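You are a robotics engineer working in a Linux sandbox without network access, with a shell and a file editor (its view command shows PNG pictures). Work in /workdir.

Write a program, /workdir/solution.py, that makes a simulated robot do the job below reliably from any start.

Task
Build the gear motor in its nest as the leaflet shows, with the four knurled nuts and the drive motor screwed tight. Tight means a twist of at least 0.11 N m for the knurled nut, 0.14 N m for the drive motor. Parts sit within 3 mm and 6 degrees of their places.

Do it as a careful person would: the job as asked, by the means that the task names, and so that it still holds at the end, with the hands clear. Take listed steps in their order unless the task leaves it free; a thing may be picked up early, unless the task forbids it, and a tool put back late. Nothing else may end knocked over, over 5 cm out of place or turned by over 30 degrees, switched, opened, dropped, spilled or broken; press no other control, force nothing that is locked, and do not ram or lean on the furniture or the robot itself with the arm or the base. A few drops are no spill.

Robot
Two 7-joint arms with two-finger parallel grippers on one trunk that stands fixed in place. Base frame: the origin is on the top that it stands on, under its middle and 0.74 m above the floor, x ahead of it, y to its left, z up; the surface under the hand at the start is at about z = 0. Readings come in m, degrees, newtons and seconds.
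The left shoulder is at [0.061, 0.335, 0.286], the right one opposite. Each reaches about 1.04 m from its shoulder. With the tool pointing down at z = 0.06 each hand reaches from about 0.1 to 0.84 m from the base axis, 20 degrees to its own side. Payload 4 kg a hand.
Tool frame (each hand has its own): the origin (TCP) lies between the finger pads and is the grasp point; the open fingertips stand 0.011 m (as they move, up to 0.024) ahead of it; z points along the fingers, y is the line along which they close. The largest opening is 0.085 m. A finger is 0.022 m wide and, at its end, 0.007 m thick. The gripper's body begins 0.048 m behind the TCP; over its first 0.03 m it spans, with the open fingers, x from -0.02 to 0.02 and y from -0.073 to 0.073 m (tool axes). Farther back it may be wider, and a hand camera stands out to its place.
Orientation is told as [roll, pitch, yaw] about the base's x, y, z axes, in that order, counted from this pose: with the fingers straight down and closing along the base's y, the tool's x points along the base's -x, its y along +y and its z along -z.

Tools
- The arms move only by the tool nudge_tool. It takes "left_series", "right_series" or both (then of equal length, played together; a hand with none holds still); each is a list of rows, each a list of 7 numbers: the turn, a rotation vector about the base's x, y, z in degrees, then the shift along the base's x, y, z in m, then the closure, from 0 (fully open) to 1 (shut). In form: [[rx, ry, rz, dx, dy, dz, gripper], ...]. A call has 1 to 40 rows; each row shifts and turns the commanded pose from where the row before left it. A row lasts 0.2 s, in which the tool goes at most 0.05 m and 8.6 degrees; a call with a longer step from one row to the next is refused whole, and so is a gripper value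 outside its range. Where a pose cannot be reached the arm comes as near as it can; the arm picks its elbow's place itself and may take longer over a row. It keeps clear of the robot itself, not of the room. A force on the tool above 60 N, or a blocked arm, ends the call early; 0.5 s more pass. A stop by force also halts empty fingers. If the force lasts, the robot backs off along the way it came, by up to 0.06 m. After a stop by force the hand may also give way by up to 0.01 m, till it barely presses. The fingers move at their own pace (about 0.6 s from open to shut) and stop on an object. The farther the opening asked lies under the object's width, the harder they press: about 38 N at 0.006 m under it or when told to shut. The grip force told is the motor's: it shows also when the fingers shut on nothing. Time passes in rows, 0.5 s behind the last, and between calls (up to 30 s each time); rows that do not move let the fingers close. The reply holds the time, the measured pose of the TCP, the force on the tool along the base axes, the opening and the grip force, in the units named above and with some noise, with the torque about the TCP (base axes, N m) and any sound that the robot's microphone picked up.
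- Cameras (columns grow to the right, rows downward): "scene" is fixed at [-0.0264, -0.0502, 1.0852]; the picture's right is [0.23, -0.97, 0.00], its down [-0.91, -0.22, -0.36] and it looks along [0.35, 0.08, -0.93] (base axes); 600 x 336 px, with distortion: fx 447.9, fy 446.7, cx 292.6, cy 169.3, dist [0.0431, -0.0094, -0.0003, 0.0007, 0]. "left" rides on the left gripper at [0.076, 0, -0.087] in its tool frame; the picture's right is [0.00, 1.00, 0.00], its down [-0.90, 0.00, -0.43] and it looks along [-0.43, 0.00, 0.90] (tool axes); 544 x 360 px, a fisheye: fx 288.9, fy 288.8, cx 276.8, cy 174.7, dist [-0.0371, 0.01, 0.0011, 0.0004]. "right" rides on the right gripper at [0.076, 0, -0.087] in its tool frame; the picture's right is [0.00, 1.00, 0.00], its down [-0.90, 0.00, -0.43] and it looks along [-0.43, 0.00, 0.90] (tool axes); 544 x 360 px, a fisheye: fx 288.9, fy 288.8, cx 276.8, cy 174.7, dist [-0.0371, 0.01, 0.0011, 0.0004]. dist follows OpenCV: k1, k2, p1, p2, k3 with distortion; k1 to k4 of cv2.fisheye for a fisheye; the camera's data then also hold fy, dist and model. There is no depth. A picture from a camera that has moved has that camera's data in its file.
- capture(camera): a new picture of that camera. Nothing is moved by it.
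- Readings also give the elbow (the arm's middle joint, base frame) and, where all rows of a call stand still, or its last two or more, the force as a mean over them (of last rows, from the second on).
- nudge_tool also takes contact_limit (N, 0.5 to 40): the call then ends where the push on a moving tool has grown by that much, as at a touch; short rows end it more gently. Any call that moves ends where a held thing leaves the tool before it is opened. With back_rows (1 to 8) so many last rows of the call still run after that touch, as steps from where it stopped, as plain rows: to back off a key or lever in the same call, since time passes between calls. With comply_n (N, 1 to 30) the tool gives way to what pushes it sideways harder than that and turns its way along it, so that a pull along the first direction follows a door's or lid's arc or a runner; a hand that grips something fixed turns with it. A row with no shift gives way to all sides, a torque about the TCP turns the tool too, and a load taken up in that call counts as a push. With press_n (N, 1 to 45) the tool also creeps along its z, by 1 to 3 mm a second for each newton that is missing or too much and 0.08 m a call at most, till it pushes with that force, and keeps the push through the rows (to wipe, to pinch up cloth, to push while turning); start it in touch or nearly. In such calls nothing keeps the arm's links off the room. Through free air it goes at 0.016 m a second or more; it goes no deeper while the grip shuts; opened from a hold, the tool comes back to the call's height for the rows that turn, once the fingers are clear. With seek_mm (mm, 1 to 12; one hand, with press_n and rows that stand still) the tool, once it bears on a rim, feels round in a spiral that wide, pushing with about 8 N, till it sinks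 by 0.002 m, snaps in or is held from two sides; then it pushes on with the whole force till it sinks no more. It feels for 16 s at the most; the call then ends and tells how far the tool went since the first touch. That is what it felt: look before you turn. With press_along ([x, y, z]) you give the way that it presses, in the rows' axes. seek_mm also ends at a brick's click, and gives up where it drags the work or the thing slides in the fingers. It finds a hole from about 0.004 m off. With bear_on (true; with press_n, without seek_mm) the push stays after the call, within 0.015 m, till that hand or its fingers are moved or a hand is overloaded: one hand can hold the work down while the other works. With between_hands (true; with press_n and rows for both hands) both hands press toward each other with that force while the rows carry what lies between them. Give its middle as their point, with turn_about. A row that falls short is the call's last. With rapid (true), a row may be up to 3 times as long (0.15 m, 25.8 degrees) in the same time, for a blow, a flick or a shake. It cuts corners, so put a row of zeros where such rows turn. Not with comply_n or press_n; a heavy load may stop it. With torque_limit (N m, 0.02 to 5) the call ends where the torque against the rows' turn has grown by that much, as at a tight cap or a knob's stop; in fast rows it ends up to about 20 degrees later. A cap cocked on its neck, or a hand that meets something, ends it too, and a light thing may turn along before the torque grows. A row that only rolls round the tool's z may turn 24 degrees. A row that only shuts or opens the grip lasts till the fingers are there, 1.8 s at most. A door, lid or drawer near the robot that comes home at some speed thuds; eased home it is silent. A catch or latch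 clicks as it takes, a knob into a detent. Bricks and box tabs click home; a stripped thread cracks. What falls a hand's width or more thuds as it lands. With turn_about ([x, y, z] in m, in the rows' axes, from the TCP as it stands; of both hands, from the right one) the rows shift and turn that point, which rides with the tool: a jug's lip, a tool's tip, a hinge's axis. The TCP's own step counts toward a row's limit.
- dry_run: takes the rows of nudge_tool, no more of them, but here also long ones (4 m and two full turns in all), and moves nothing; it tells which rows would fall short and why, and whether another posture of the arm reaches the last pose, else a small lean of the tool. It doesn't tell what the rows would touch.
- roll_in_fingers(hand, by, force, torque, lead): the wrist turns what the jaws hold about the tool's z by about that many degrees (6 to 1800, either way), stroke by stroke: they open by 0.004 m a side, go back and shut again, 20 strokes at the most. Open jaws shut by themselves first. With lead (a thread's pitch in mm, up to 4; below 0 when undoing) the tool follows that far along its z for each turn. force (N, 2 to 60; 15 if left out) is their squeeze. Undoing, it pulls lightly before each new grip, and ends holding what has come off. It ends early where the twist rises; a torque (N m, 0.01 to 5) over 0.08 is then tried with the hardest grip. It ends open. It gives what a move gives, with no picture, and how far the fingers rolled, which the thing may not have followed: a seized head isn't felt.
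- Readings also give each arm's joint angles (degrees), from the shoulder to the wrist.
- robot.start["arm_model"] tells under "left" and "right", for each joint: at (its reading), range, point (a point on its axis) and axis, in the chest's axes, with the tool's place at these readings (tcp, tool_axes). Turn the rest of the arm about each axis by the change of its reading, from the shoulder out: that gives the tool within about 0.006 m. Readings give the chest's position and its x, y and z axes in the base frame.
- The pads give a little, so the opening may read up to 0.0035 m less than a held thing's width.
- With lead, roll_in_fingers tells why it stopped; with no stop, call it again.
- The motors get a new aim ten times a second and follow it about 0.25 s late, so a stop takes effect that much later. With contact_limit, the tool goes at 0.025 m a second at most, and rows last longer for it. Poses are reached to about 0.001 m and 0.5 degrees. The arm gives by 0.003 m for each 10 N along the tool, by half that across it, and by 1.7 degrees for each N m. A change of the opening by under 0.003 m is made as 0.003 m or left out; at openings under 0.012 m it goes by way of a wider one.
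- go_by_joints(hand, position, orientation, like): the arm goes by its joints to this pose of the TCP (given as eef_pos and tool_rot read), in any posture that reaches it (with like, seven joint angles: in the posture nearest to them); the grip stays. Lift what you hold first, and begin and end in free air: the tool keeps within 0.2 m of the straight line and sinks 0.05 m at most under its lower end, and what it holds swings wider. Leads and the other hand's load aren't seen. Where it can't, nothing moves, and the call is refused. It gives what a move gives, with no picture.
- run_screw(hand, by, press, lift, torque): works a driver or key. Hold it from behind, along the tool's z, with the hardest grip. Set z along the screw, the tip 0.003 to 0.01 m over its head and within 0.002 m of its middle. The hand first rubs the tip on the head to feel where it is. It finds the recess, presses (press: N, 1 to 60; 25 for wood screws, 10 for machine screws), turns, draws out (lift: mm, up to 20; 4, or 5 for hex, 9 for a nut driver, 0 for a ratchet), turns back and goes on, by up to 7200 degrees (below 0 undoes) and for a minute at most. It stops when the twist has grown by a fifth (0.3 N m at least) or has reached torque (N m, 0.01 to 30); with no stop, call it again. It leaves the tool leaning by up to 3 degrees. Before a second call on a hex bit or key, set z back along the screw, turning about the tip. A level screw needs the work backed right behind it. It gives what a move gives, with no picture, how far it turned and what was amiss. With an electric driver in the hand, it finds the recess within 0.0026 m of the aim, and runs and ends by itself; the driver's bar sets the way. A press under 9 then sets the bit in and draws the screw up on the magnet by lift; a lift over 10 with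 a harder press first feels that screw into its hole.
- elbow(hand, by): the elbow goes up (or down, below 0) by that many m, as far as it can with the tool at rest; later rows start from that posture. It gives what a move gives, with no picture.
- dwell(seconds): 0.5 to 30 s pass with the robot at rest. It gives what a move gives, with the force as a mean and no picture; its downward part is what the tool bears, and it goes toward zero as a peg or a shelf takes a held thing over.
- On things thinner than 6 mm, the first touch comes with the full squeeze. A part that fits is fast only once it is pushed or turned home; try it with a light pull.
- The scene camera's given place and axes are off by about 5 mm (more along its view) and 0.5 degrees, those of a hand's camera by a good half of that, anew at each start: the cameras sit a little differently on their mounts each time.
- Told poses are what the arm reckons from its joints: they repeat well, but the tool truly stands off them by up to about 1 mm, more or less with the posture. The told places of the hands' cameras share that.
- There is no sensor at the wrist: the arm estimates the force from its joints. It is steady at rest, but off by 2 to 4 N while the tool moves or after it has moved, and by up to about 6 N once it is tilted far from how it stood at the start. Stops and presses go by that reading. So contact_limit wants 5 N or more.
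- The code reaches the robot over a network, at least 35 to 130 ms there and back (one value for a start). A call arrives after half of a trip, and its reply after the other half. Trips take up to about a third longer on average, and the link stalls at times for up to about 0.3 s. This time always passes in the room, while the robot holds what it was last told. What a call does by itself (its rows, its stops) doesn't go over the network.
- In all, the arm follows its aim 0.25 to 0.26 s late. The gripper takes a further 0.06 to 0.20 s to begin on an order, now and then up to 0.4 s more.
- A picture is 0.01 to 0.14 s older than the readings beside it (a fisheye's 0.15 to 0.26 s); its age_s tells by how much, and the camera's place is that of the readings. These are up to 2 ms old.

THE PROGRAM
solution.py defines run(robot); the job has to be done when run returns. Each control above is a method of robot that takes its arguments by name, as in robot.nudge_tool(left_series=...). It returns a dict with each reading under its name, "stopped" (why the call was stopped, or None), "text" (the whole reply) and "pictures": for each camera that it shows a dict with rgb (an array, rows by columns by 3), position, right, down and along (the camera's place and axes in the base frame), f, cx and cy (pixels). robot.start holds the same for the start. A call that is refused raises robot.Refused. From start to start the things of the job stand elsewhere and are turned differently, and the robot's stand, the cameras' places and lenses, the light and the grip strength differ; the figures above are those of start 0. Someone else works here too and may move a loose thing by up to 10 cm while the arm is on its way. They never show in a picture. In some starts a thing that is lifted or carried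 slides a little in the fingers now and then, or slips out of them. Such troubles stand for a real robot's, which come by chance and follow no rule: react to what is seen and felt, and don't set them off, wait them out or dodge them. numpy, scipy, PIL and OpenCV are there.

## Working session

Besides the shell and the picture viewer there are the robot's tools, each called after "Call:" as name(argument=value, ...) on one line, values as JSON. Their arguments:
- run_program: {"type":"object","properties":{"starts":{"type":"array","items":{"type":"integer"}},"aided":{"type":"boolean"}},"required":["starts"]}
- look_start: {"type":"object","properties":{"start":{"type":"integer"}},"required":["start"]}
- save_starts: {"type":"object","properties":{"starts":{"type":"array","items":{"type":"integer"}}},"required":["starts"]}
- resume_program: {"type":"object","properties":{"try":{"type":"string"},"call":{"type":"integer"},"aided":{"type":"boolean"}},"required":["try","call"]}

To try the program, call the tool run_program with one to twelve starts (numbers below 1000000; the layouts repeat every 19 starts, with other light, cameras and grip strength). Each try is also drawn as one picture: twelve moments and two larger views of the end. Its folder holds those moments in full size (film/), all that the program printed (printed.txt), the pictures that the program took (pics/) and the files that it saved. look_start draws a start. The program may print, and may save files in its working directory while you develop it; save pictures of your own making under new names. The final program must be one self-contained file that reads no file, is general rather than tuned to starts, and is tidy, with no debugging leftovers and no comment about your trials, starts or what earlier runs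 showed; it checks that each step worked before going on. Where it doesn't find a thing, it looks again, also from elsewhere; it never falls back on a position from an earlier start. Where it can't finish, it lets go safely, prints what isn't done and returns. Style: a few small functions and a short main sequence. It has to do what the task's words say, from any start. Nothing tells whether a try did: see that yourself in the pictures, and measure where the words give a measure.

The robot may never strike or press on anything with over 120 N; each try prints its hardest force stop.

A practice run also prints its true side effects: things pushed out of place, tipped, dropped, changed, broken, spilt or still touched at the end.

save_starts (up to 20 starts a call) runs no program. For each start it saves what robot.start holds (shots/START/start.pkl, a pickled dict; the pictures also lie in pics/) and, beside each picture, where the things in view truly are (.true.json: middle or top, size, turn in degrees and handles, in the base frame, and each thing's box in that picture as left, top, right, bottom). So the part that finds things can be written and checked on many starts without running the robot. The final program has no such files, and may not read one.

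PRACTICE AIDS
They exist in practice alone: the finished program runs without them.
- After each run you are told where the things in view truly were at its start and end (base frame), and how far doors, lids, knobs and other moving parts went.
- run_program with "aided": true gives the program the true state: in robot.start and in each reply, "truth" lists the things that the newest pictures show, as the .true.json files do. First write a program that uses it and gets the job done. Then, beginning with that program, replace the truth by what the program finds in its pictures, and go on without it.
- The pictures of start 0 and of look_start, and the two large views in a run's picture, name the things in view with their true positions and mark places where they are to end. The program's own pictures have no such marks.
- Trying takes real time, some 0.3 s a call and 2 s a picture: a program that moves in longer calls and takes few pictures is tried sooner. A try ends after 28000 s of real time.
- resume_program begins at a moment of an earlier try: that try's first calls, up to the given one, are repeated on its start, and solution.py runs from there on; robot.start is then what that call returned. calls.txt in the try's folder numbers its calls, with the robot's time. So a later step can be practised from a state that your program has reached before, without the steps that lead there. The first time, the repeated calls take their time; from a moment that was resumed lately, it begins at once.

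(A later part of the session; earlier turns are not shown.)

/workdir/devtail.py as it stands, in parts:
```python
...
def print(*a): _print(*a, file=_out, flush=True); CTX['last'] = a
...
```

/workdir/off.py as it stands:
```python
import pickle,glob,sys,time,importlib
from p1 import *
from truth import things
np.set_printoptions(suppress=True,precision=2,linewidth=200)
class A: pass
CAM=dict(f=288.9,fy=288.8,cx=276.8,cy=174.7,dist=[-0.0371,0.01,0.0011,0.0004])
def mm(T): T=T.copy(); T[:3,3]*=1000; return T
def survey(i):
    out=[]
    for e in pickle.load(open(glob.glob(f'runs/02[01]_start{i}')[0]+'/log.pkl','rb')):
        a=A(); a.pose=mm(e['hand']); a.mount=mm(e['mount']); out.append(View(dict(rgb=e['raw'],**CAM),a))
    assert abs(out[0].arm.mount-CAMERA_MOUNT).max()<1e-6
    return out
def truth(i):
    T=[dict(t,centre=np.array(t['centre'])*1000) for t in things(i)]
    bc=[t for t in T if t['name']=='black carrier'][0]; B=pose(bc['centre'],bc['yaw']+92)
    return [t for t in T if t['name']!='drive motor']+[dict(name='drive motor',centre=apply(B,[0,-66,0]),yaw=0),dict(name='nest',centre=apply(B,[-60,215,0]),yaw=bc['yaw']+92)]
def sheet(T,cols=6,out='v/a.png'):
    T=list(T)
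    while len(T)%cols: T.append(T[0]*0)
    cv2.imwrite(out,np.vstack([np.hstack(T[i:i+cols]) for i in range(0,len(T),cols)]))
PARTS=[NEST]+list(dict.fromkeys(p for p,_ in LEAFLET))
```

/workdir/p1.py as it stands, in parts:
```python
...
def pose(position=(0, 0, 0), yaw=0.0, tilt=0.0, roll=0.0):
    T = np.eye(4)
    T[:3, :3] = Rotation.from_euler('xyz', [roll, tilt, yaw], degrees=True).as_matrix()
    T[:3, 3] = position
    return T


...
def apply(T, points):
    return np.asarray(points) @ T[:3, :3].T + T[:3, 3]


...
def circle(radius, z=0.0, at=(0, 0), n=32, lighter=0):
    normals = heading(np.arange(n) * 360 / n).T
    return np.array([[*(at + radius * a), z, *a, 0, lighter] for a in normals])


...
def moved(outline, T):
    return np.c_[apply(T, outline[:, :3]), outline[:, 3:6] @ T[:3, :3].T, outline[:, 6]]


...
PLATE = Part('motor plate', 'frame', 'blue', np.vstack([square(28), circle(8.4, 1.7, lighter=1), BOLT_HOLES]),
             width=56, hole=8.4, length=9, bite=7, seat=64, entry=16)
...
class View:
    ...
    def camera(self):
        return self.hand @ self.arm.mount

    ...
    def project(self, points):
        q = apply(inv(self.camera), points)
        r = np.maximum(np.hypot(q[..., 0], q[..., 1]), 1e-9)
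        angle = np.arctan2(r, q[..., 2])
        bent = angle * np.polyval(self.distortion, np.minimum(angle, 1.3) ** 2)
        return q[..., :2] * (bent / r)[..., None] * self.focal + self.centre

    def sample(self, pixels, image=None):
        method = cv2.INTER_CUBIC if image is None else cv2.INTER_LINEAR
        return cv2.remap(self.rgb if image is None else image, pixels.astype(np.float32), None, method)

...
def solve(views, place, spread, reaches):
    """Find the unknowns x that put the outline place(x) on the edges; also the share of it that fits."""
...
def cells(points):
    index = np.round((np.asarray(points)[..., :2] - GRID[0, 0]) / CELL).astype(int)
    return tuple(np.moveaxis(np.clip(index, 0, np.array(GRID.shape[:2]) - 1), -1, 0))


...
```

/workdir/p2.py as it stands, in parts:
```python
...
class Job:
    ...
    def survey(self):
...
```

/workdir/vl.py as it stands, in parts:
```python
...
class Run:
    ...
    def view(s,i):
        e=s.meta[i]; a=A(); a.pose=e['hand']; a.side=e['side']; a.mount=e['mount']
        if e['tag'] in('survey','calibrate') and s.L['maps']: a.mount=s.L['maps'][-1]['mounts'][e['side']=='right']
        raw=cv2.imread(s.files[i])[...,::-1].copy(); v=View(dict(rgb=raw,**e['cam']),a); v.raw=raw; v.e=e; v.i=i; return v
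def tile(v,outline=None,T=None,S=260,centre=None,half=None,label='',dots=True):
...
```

View /workdir/v/a.png

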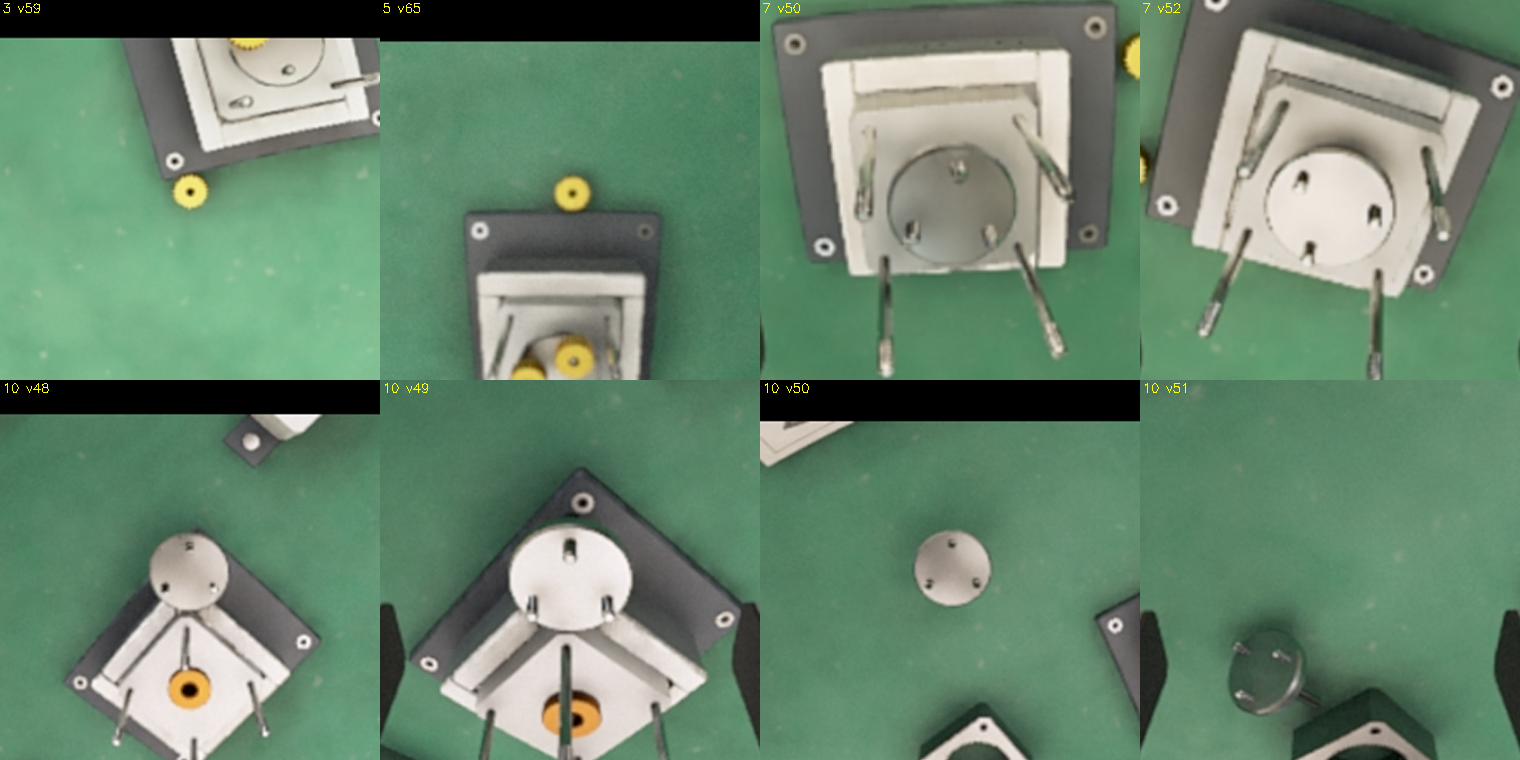

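```bash
cd /workdir; for s in 1 4 6 9 11; do echo "#### $s"; grep -E "looking|SOUND|STOP|SHORT|RESTAGE|room -|touch [-0-9]|dry run" runs/023_start$s/log.txt | cut -c1-120 | awk '/touch/{t=t" "$3; next} {print} END{print "touch",t}'; grep -E "lower insert" runs/023_start$s/log.txt | awk '{printf "%s ", $5} END{print ""}'; grep -E " roll " runs/023_start$s/log.txt | awk '{printf "%s%s ", $3, ($4=="None"?"":"T")} END{print ""}'; done
```

```text
#### 1
  197   plan [128. 228.  16.] y-41.6 right tw-63 t-35 RESTAGE room 10.0 m44
  231    SHORT ['add', 'call'] ['right hand out of reach, approached as far as the arm can: row 10 (row 10: joint 4 at i
  334    STOP ['add', 'insert', 'call'] stopped in row 3 (left hand): it sank and bears again, or is held from two sides
  409   plan [108. 428.  10.] y-0.0 left tw-12 t-35 RESTAGE room 2.0 m45
  479   plan [176. 296.  10.] y-0.0 right tw-72 t-15 RESTAGE room 10.0 m53
  512    SHORT ['add', 'call'] ['right hand out of reach, approached as far as the arm can: row 9 (row 9: joint 6 at its
  723   plan [274. 150.  10.] y-0.0 left tw-109 t-0 RESTAGE room 4.0 m43
  868   plan [  28. -150.    9.] y-80.8 left tw93 t-15 RESTAGE room 2.0 m20
touch  0.26 0.25 -0.16 -0.16 -0.17 -0.17 2.03
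1.10 3.80 1.40 0.30 0.30 -0.30 1.20 0.70 -0.40 4.80 4.50 0.10 0.30 1.10 1.50 1.30 1.00 1.20 2.10 -0.50 
720.0 720.0 720.0 28.0T 720.0 720.0 691.0T 720.0 720.0 720.0 17.0T 720.0 720.0 720.0 69.0T 720.0 352.0T 
#### 4
  322    STOP ['add', 'insert', 'call'] stopped in row 3 (right hand): it sank and bears again, or is held from two side
  412    dry run short [ 76.43 245.13  27.43] y150.0 t-35.0
  412   plan [ 68. 250.  10.] y-0.0 right tw-118 t-35 RESTAGE room 4.0 m20
  533   plan [214. 406.  10.] y-0.0 left tw-23 t-25 RESTAGE room 6.0 m50
  758   plan [ 448. -262.   10.] y-0.0 right tw5 t-0 RESTAGE room 8.0 m162
  914   plan [434.   2.   9.] y-18.5 right tw120 t-0 direct room -3.3515311604433577 m218
 1484   plan [ 540. -172.   14.] y-0.0 right tw-115 t-15 RESTAGE room 10.0 m175
 1759   plan [ 132. -286.   14.] y-0.0 right tw-0 t-35 RESTAGE room 4.0 m27
touch  0.36 0.26 -0.17 -0.37 -0.27 -0.37 1.83
1.00 5.20 1.80 -0.50 0.30 0.10 1.10 0.10 0.90 0.60 0.60 1.00 1.40 0.60 1.30 1.40 1.10 0.80 
720.0 720.0 720.0 2.0T 720.0 720.0 691.0T 720.0 720.0 720.0 21.0T 720.0 720.0 720.0 67.0T 720.0 376.0T 
#### 6
  202   plan [158. 298.  16.] y-85.8 left tw-8 t-35 RESTAGE room 10.0 m41
  232    SHORT ['add', 'call'] ['left hand out of reach, approached as far as the arm can: row 7 (row 7: joint 6 at its 
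  312   plan [202. 412.  18.] y-0.0 left tw-16 t-25 RESTAGE room 10.0 m52
  346    SHORT ['add', 'call'] ['left hand out of reach, approached as far as the arm can: row 10 (row 10: joint 6 at it
  406    STOP ['add', 'insert', 'call'] stopped in row 3 (left hand): it sank and bears again, or is held from two sides
  504   plan [12. 74. 10.] y-0.0 right tw-36 t-35 RESTAGE room -7.05082563650081 m11
  830    dry run short [ 234.   -340.     29.45] y150.0
  830    dry run short [ 234.   -340.     29.45] y165.0
  832   plan [ 234. -340.   10.] y-0.0 right tw2 t-25 RESTAGE room 10.0 m72
  907   plan [ 168. -436.   16.] y-57.4 right tw34 t-35 RESTAGE room 10.0 m24
touch  0.36 0.38 -0.19 -0.29 -0.29 -0.29 2.11
6.10 5.90 6.60 1.50 4.60 1.70 0.40 0.20 0.70 1.10 0.30 -0.80 0.30 -0.60 1.00 1.10 2.00 0.90 0.30 1.10 -0.90 
720.0 720.0 691.0T 720.0 720.0 694.0T 720.0 720.0 720.0 12.0T 720.0 720.0 720.0 24.0T 720.0 338.0T 
#### 9
  260   plan [268. 416.  18.] y-0.0 left tw-5 t-15 RESTAGE room 10.0 m71
  344    STOP ['add', 'insert', 'call'] stopped in row 3 (left hand): it sank and bears again, or is held from two sides
  667   plan [514. 296.  10.] y-0.0 right tw-11 t25 RESTAGE room 10.0 m86
grey ring gear: what lies there does not look like it; looking again
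touch  0.85 0.65 -0.06 -0.26 -0.26 -0.46 1.94
1.30 3.00 39.70 39.40 39.40 39.20 39.20 39.40 39.30 39.20 39.30 39.10 39.00 39.00 38.90 1.90 -0.40 0.60 0.70 1.30 0.50 -0.40 0.10 0.50 1.30 3.10 3.30 3.20 3.10 3.10 3.10 3.20 3.20 3.00 3.20 3.00 2.80 2.90 1.40 1.10 1.20 0.70 2.60 0.50 0.50 
720.0 720.0 680.0T 720.0 720.0 720.0 55.0T 720.0 720.0 720.0 17.0T 720.0 720.0 720.0 20.0T 720.0 360.0T 
#### 11
  209   plan [136. -78.  16.] y-41.1 left tw-7 t-0 RESTAGE room 10.0 m44
  532   plan [156. 208.  23.] y-70.6 right tw-50 t-25 RESTAGE room 2.0 m53
  570    SHORT ['add', 'call'] ['right hand out of reach, approached as far as the arm can: row 10 (row 10: joint 6 at i
 1584   plan [ 104. -208.   14.] y-0.0 left tw123 t-15 RESTAGE room 8.0 m53
touch  -0.16 0.16 -0.08 0.02 -0.06 -0.26 1.94
1.00 2.70 1.50 -0.60 0.50 0.60 1.40 0.60 0.00 0.40 0.10 1.20 0.80 0.70 1.00 0.80 0.60 -0.60 
720.0 720.0 694.0T 720.0 720.0 694.0T 720.0 720.0 720.0 11.0T 720.0 720.0 720.0 2.0T 720.0 356.0T 
```

```bash
cd /workdir; cat > t_held.py <<'E'
from vl import *
import sys
rows=[]
for d in sorted(glob.glob('runs/023_start*')):
    r=Run(d[5:])
    for i,e in enumerate(r.meta):
        if e['tag']!='sits_true' or not e['truth']: continue
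        part=[p for p in PARTS if p.name==e['step']][0]
        c=(e['hand']@e['held'])[:3,3]
        T=[t for t in e['truth'] if t['name']==part.name and norm(np.array(t['centre'][:2])*1000-c[:2])<25 and abs(t['foot_top_z'][1]*1000-c[2]-part.tall)<15]
        if not T: continue
        t=T[0]; dx=(inv(e['hand'])@[*(np.array(t['centre'])*1000),1])[:2]-e['held'][:2,3]
        dz=t['foot_top_z'][1]*1000-c[2]-part.tall-(2 if part is PLATE else 0)
        rows.append((d[14:],part.name,i,dx,dz,t['tilt']))
print(len(rows), np.std([r[3] for r in rows],0), np.std([r[4] for r in rows]))
for r in rows:
    if norm(r[3])>1.4 or abs(r[4])>1.1 or r[5]>1: print(r)
E
python t_held.py
```

```text
131 [0.64 0.46] 0.5800252041148505
('1', 'bronze bush', 43, array([0.7, 0.8]), np.float64(1.4532653570079788), 0)
('1', 'knurled nut', 121, array([-0.57, -0.24]), np.float64(-1.6577246857663965), 0)
('11', 'motor plate', 100, array([-1.56, -0.8 ]), np.float64(0.9569665536190257), 1)
('4', 'black carrier', 79, array([-0.54, -0.48]), np.float64(1.1421542091190418), 0)
('4', 'motor plate', 104, array([-1.12, -0.96]), np.float64(-0.3578412528237749), 0)
('5', 'output flange', 37, array([ 0.72, -1.18]), np.float64(-1.1770072872218833), 0)
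('6', 'knurled nut', 123, array([ 1.42, -0.  ]), np.float64(-0.775793664090628), 0)
('9', 'output carrier', 51, array([-1.53,  0.53]), np.float64(0.3544057637466551), 1)
('9', 'motor plate', 125, array([0.99, 0.14]), np.float64(-2.3460714327225816), 0)
('9', 'motor plate', 128, array([1.5 , 0.63]), np.float64(-0.046957982961203015), 1)
('9', 'knurled nut', 138, array([-0.15, -0.23]), np.float64(-1.2465229826309212), 1)
```

```bash
cd /workdir; grep -v -E "solve|TRUE held \[ *-?[0-9]{2}|lower pick|calib|touch|in place|fit sight" runs/023_start9/log.txt | cut -c1-130 | awk '/== output carrier/{p=1} /== brass/{p=0} /== grey/{p=1} /== black carrier/{p=0} /== motor plate/{p=1} /== knurled/{p=0} p' | awk '/lower insert/{n++; if(n>3) next} !/lower insert/{n=0} {print}'; grep -A6 "== grey" runs/023_start9/log.txt | cut -c1-120
```

```text
  360 == output carrier real 371
  360   plan [ 248.  -306.    43.5] y-0.0 left tw14 t-0 direct room 10.0 m57
  368    pins 33.0 [34.0, 32.5]
  368   plan [ 246.46 -303.74   44.15] y33.0 left tw17 t-0 direct room 10.0 m59
  375    pins 33.0 [33.5, 32.75]
  385   picked w38.0 f 36.3 [  0.1    0.   -16.25] y-90.0
  394    held v51 q0.57 [-1.33  0.98  0.  ] lean [ 0. -0.]
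  394    held v51 q0.87 [ 3.37  0.15 -6.1 ] lean [-0.57  0.16]
  394    TRUE held [ -1.53   0.53 -17.15] top 0.4 tilt 1
  405    lower insert left 39.70 [ 0.9 -1.5  0.5] [0. 0.]
  411    lower insert left 39.40 [-0.9 -0.1 -1. ] [0. 0.]
  424    lower insert left 39.40 [0.1 0.3 2.3] [ 0.2 -0.4]
  535    lower set_down left 3.15 [-0.1  0.   0.7] [-0.2  0.2]
  538   set down [200.   40.   43.5] y30.0
  538   plan [200.   40.   43.5] y30.0 left tw4 t-0 direct room 10.0 m93
  545    pins 30.75 [30.25, 31.0]
  553   picked w38.0 f 36.8 [ -0.21   0.   -16.05] y-90.0
  562    held v54 q0.47 [-0.4   1.06  0.  ] lean [ 0. -0.]
  562    held v54 q0.70 [ 2.52  0.88 -4.15] lean [-1.02  1.14]
  562    TRUE held [ -0.85   0.06 -17.64] top -0.1 tilt 1
  570    lower insert left 1.90 [-0.8 -1.   5.1] [-0.3  0. ]
  590    fit inspect v58 q0.59 d [-0.2  -0.59 -0.31] y0.0 z59.3
  590    pins 58.0 [57.0, 58.5, 58.75, 54.75]
  742 == grey ring gear real 760
  742   plan [490. 170.  23.] y-77.0 left tw-57 t-0 direct room 10.0 m210
  747   plan [386. 234.  23.] y-54.2 left tw-38 t-0 direct room 10.0 m104
grey ring gear: what lies there does not look like it; looking again
  841 survey 18
  841   plan [488. 170.  23.] y-77.3 right tw53 t-0 direct room 10.0 m65
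  861   picked w56.0 f 41.4 [-0.07  0.   -3.35] y0.0
  865    held v96 q0.82 [ 0.31  0.04 -0.  ] lean [-0. -0.]
  865    held v96 q0.83 [ 0.53  0.03 -0.25] lean [ 0.09 -0.06]
  865    TRUE held [ -0.06   0.56 -12.54] top -0.5 tilt 0
  875    lower insert left 1.30 [ 0.  -2.4  3.7] [-0.1  0.2]
  881    fit inspect v97 q0.81 d [-0.1   0.02  0.  ] y0.3 z71.8
 1098 == motor plate real 1163
 1098   plan [436.  54.   9.] y-30.0 right tw-76 t-0 direct room 10.0 m186
 1114   picked w56.0 f 40.5 [  0.08   0.   -12.05] y-180.0
 1119    held v125 q0.35 [-0.61 -0.35 -0.  ] lean [-0. -0.]
 1119    held v125 q0.75 [ 0.93 -0.44 -2.24] lean [ 0.53 -0.38]
 1119    TRUE held [ 0.99  0.14 -6.34] top -0.3 tilt 0
 1124    lower insert left 3.10 [ 0.6 -0.9  7.4] [-0.4  0. ]
 1128    lower insert left 3.30 [-1.3 -1.7  4.5] [-0.3  0.1]
 1133    lower insert left 3.20 [-0.9 -3.6  4. ] [-0.1  0.1]
 1240    lower set_down left 5.65 [ 2.2 -1.7  1.7] [-0.2 -0.2]
 1242   set down [200.  40.   9.] y75.0
 1242   plan [200.  40.   9.] y75.0 right tw6 t-0 direct room 10.0 m89
 1258   picked w56.0 f 40.6 [ -0.24   0.   -12.65] y-180.0
 1261    held v128 q0.74 [ 1.51 -0.4  -0.  ] lean [0. 0.]
 1261    held v128 q0.76 [ 1.52 -0.44 -0.02] lean [ 0.6  -0.49]
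 1261    TRUE held [ 1.5   0.63 -4.04] top 2.0 tilt 1
 1265    lower insert left 1.40 [-1.2 -2.4  3.4] [0.3 0.3]
 1287    fit inspect v132 q0.58 d [ 0.14 -0.7  -0.23] y-0.5 z96.6
  742 == grey ring gear real 760
  742   plan [490. 170.  23.] y-77.0 left tw-57 t-0 direct room 10.0 m210
  747   plan [386. 234.  23.] y-54.2 left tw-38 t-0 direct room 10.0 m104
  750    fit sight v74 q0.64 d [0.61 0.64 0.  ] y-0.5 z23.0
  753    fit sight v75 q0.91 d [-1.47 -0.19 -6.37] y0.1 z16.6
grey ring gear: what lies there does not look like it; looking again
  841 survey 18
```

```bash
cd /workdir; cat > t_mv.py <<'E'
from vl import *
import sys
for d in sorted(glob.glob(f'runs/{sys.argv[1]}_start*')):
    r=Run(d[5:]); known={}
    for i,e in enumerate(r.meta):
        for t in e['truth'] or []:
            c=np.array(t['centre'])*1000; K=known.setdefault(t['name'],[])
            if not any(norm(c-k)<2.5 for k in K):
                K.append(c)
                if i>19 and c[2]<40 and e['step']!=t['name']: print(d[14:],'v',i,'t%.0f'%e['t'],e['step'],'| new',t['name'],c,t['tilt'])
print(e['truth'][0])
E
python t_mv.py 023; cat > t_a.py <<'E'
from vl import *
V=survey(13); t=[t for t in truth(13) if t['name']=='output carrier'][0]; print(t)
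V.sort(key=lambda v:norm(v.camera[:2,3]-t['centre'][:2]))
ims=[]
for v in V:
    u=v.project(t['centre'])
    if 30<u[0]<514 and 20<u[1]<230: v.raw=v.rgb.astype(np.uint8); ims.append(tile(v,centre=t['centre'],half=60,S=300))
sheet(ims[:5],5)
E
python t_a.py
```

```text
1 v 26 t157 None | new knurled nut [240.   9.   7.] 0
11 v 60 t466 brass planet gear | new knurled nut [ 336. -202.    7.] 0
3 v 25 t152 None | new knurled nut [167. -31.   7.] 0
4 v 45 t339 bronze bush | new knurled nut [ 301. -232.    7.] 0
7 v 42 t285 bronze bush | new knurled nut [ 280. -298.    7.] 0
8 v 35 t209 output flange | new knurled nut [527.  10.   7.] 0
{'name': 'output flange', 'centre': [0.34, 0.1, 0.068], 'size': [0.056, 0.056, 0.071], 'yaw': -91.0, 'tilt': 0, 'foot_top_z': [0.032, 0.103]}
{'name': 'output carrier', 'centre': array([ 489., -173.,   26.]), 'size': [0.038, 0.038, 0.053], 'yaw': 65.0, 'tilt': 141, 'foot_top_z': [-0.007, 0.058], 'box': [301, 80, 333, 120]}
```

View /workdir/v/a.png

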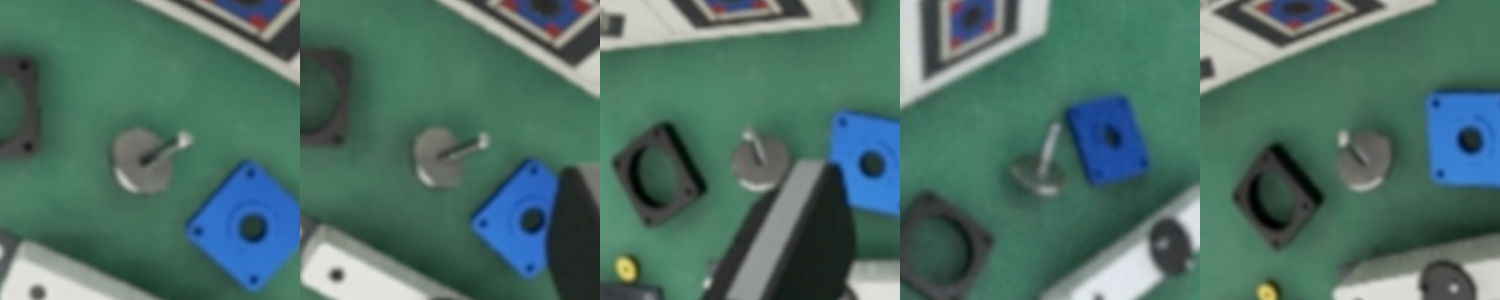

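```bash
cd /workdir; cat > t_a.py <<'E'
from vl import *
r=Run('023_start10')
for i in (49,50,51,52,53): print(i,[(t['centre'],t['tilt']) for t in r.meta[i]['truth'] if t['name']=='output carrier'])
# radius and height of carriers / motor from the views
for name in ('output carrier','black carrier','drive motor'):
  for d in sorted(glob.glob('runs/023_start*')):
    r=Run(d[5:]); part=[p for p in PARTS if p.name==name][0]; out=[]
    for tag in ('sight','inspect'):
        F=[f for f in r.fits if f['step']==name and f['tag']==tag and len(f['views'])>1 and abs(f['guess'][2,3]-part.top-8)>1]
        if not F: continue
        f=F[-1]; V=[r.view(i) for i in f['views']]
        z=part.top+r.L['maps'][-1]['nests'][V[0].arm.side=='right'][2,3]-32+(0 if tag=='sight' else 32+part.seat-part.top)
        G=f['T'].copy(); G[2,3]=z
        x,q=solve(V,lambda x:moved(circle(part.width/2+x[3],n=48),G@pose(x[:3])),(2,2,2*(tag=='inspect'),1),(4,2.5,1.5,1.5))
        out.append(f'{tag} {x} q{q:.2f} (was {f["q"]:.2f})')
    if out: print(name[:8],d[14:],*out)
E
python t_a.py; cat > t_b.py <<'E'
from vl import *
ims=[]
for s in (0,1,9):
    r=Run(f'023_start{s}')
    F=[f for f in r.fits if f['step']=='output carrier']
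    f=[f for f in F if f['tag']=='sight'][-2]; ims+=[tile(r.view(i),f['outline'],f['T'],250,dots=False) for i in f['views']]
    f=[f for f in F if f['tag']=='sits_true'][-2]; ims+=[tile(r.view(i),f['outline'],f['T'],250,dots=False) for i in f['views']]
    f=[f for f in F if f['tag']=='inspect'][-1]; ims+=[tile(r.view(i),f['outline'],f['T'],250,dots=False) for i in f['views'][:1]]
    F=[f for f in r.fits if f['step']=='black carrier']
    f=[f for f in F if f['tag']=='sight'][-1]; ims+=[tile(r.view(i),f['outline'],f['T'],250,dots=False) for i in f['views'][1:]]
    f=[f for f in F if f['tag']=='inspect'][-1]; ims+=[tile(r.view(i),f['outline'],f['T'],250,dots=False) for i in f['views'][:1]]
sheet(ims,6)
E
python t_b.py
```

```text
49 [([0.38, -0.045, 0.035], 0)]
50 [([0.46, 0.118, 0.027], 0)]
51 [([0.407, 0.174, 0.013], 68)]
52 [([0.407, 0.174, 0.013], 68)]
53 [([0.407, 0.174, 0.013], 68)]
output c 0 sight [-0.01 -0.04  0.   -0.13] q0.70 (was 0.73) inspect [ 0.13  0.07  0.4  -0.27] q0.59 (was 0.71)
output c 1 sight [ 0.65 -0.24  0.   -0.76] q0.89 (was 0.54) inspect [-0.03 -0.23  0.91 -1.02] q0.75 (was 0.52)
output c 10 sight [-0.5 -0.   0.   0.6] q0.19 (was 0.16)
output c 11 sight [ 0.68 -1.07  0.   -0.74] q0.83 (was 0.60) inspect [-0.58  0.03  0.79 -1.07] q0.71 (was 0.47)
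output c 3 sight [-0.52 -0.76  0.   -0.83] q0.85 (was 0.57) inspect [-0.47 -0.27  0.91 -0.88] q0.62 (was 0.51)
output c 4 sight [-0.54  0.3   0.   -0.76] q0.84 (was 0.61) inspect [ 0.1   0.4   0.52 -1.1 ] q0.80 (was 0.51)
output c 5 sight [ 0.09  0.37  0.   -0.57] q0.79 (was 0.56) inspect [-0.03 -0.42  1.29 -1.15] q0.81 (was 0.53)
output c 6 sight [ 0.   -1.09  0.   -0.98] q0.81 (was 0.59) inspect [-0.21  0.2   1.07 -1.02] q0.76 (was 0.54)
output c 7 sight [ 0.46  0.73  0.   -0.76] q0.95 (was 0.53) inspect [ 0.5   0.19  2.71 -0.66] q0.54 (was 0.46)
output c 8 sight [ 0.36  0.25  0.   -0.75] q0.84 (was 0.56)
output c 9 sight [-0.59 -0.66  0.   -0.87] q0.89 (was 0.61) inspect [ 0.76  0.25  0.57 -1.04] q0.73 (was 0.59)
black ca 0 sight [ 0.11  0.02  0.   -0.06] q0.74 (was 0.71) inspect [-0.03  0.26 -1.17  0.9 ] q0.44 (was 0.49)
black ca 1 sight [0.31 0.24 0.   0.17] q0.79 (was 0.84) inspect [-0.64  0.05 -0.81  0.96] q0.47 (was 0.45)
black ca 11 sight [-0.17 -0.08  0.    0.09] q0.75 (was 0.82) inspect [-0.08 -0.19 -0.48  0.66] q0.53 (was 0.46)
black ca 4 sight [-0.21 -0.15  0.    0.14] q0.81 (was 0.83) inspect [ 0.3   0.11 -0.55  0.78] q0.53 (was 0.43)
black ca 6 sight [0.18 0.11 0.   0.01] q0.80 (was 0.80) inspect [ 0.02  0.74 -0.79  0.8 ] q0.46 (was 0.47)
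black ca 9 sight [0.2  0.11 0.   0.19] q0.85 (was 0.86) inspect [-0.2   0.04 -0.77  1.04] q0.52 (was 0.38)
drive mo 0 sight [ 0.   -0.19  0.   -0.07] q0.67 (was 0.81)
drive mo 1 sight [ 0.01 -0.31  0.    0.02] q0.66 (was 0.88)
drive mo 11 sight [-0.03 -0.39  0.    0.09] q0.77 (was 0.77)
drive mo 4 sight [ 0.08 -0.1   0.   -0.02] q0.58 (was 0.78)
drive mo 6 sight [0.14 0.29 0.   0.12] q0.58 (was 0.76)
drive mo 9 sight [0.05 0.52 0.   0.22] q0.68 (was 0.85)
```

View /workdir/v/a.png

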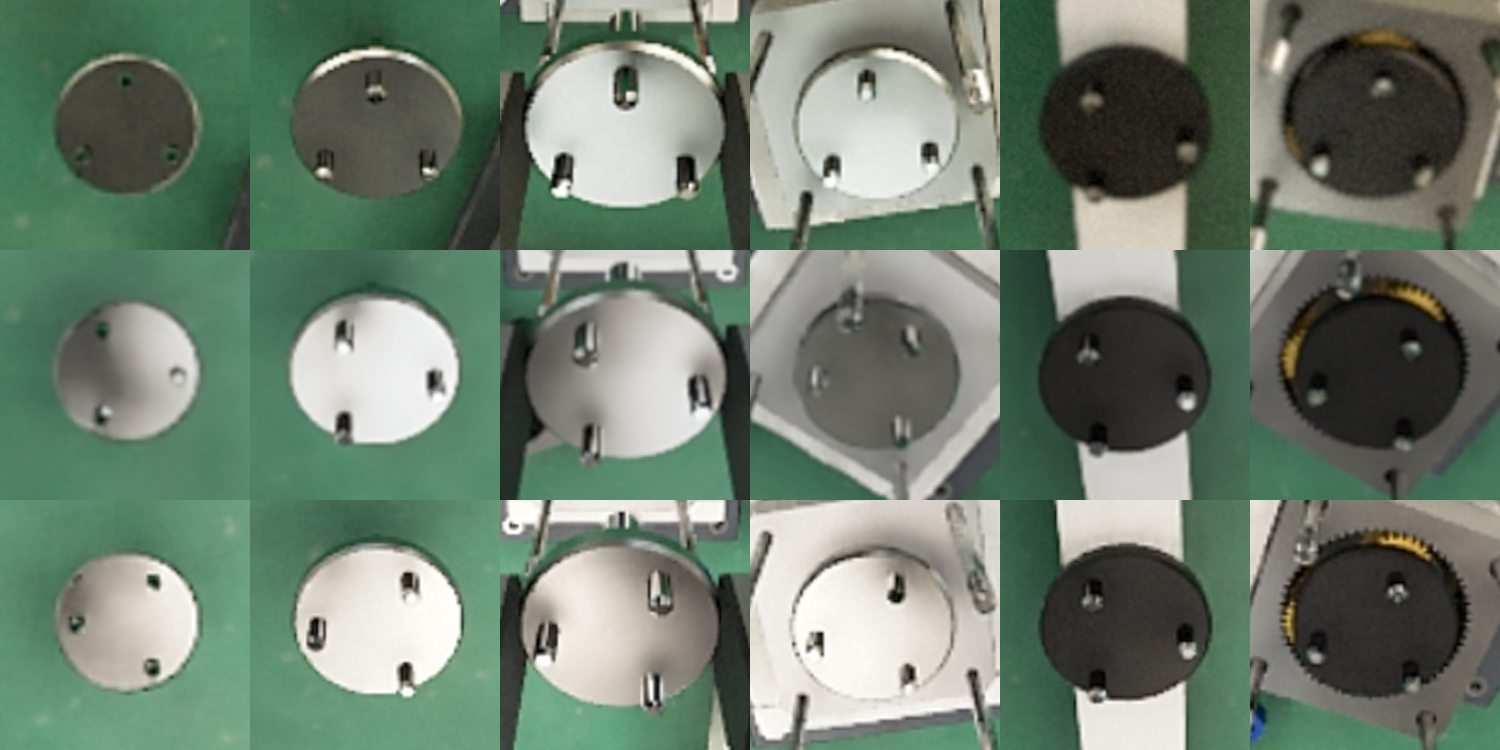

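```bash
cd /workdir; cat > t_a.py <<'E'
from vl import *
r=Run('023_start7')
for i in (40,43,44,48,49,50): print(i,[(t['name'][:8],t['centre'],t['tilt']) for t in r.meta[i]['truth'] if t['name'] in('output flange','bronze bush')])
def ortho(views,N,z,half=90,k=2):
    g=np.dstack(np.meshgrid(np.arange(-half,half,1/k),np.arange(-half,half,1/k),indexing='ij')); P=apply(N,np.dstack([g,np.zeros(g.shape[:2])])); P[...,2]=z
    return np.median([v.sample(v.project(P)) for v in views],0),P
ims=[]
for s in (3,5,10):
    r=Run(f'023_start{s}'); m=r.L['maps'][1]; N=m['nests'][0]
    C=[r.view(i) for i,e in enumerate(r.meta) if e['tag']=='calibrate' and e['hand'][2,3]>150]
    im,P=ortho(C,N,8); im=im.clip(0,255).astype(np.uint8)[...,::-1].copy()
    for a in range(0,360,20): cv2.line(im,(a,0),(a,6),(0,0,255)); cv2.line(im,(0,a),(6,a),(0,0,255))
    H=m['heights'][cells(P)]; ims+=[im,cv2.applyColorMap(np.clip(H*6,0,255).astype(np.uint8),cv2.COLORMAP_JET)]
    g=cv2.cvtColor(im,cv2.COLOR_BGR2HSV); green=(g[...,0]>50)&(g[...,0]<95)&(g[...,1]>70)
    print(s,'x',np.flatnonzero(~green[:,75:95].mean(1).round().astype(bool))[[0,-1]]/2-90,'y',np.flatnonzero(~green[100:130].mean(0).round().astype(bool))[[0,-1]]/2-90)
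sheet(ims,4)
E
python t_a.py
```

```text
40 [('output f', [0.34, 0.1, 0.068], 0), ('bronze b', [0.254, 0.241, 0.009], 0)]
43 [('output f', [0.34, 0.1, 0.068], 0), ('bronze b', [0.34, 0.1, 0.121], 0)]
44 [('output f', [0.34, 0.101, 0.068], 0), ('bronze b', [0.34, 0.101, 0.045], 0)]
48 [('output f', [0.34, 0.101, 0.068], 0), ('bronze b', [0.34, 0.101, 0.045], 0)]
49 [('output f', [0.34, 0.101, 0.068], 0), ('bronze b', [0.34, 0.101, 0.045], 0)]
50 [('output f', [0.34, 0.101, 0.07], 5), ('bronze b', [0.34, 0.099, 0.048], 5)]
3 x [-50.5  50. ] y [-62.   62.5]
5 x [-50.5  50.5] y [-62.   62.5]
10 x [-50.   62.5] y [-62.   62.5]
```

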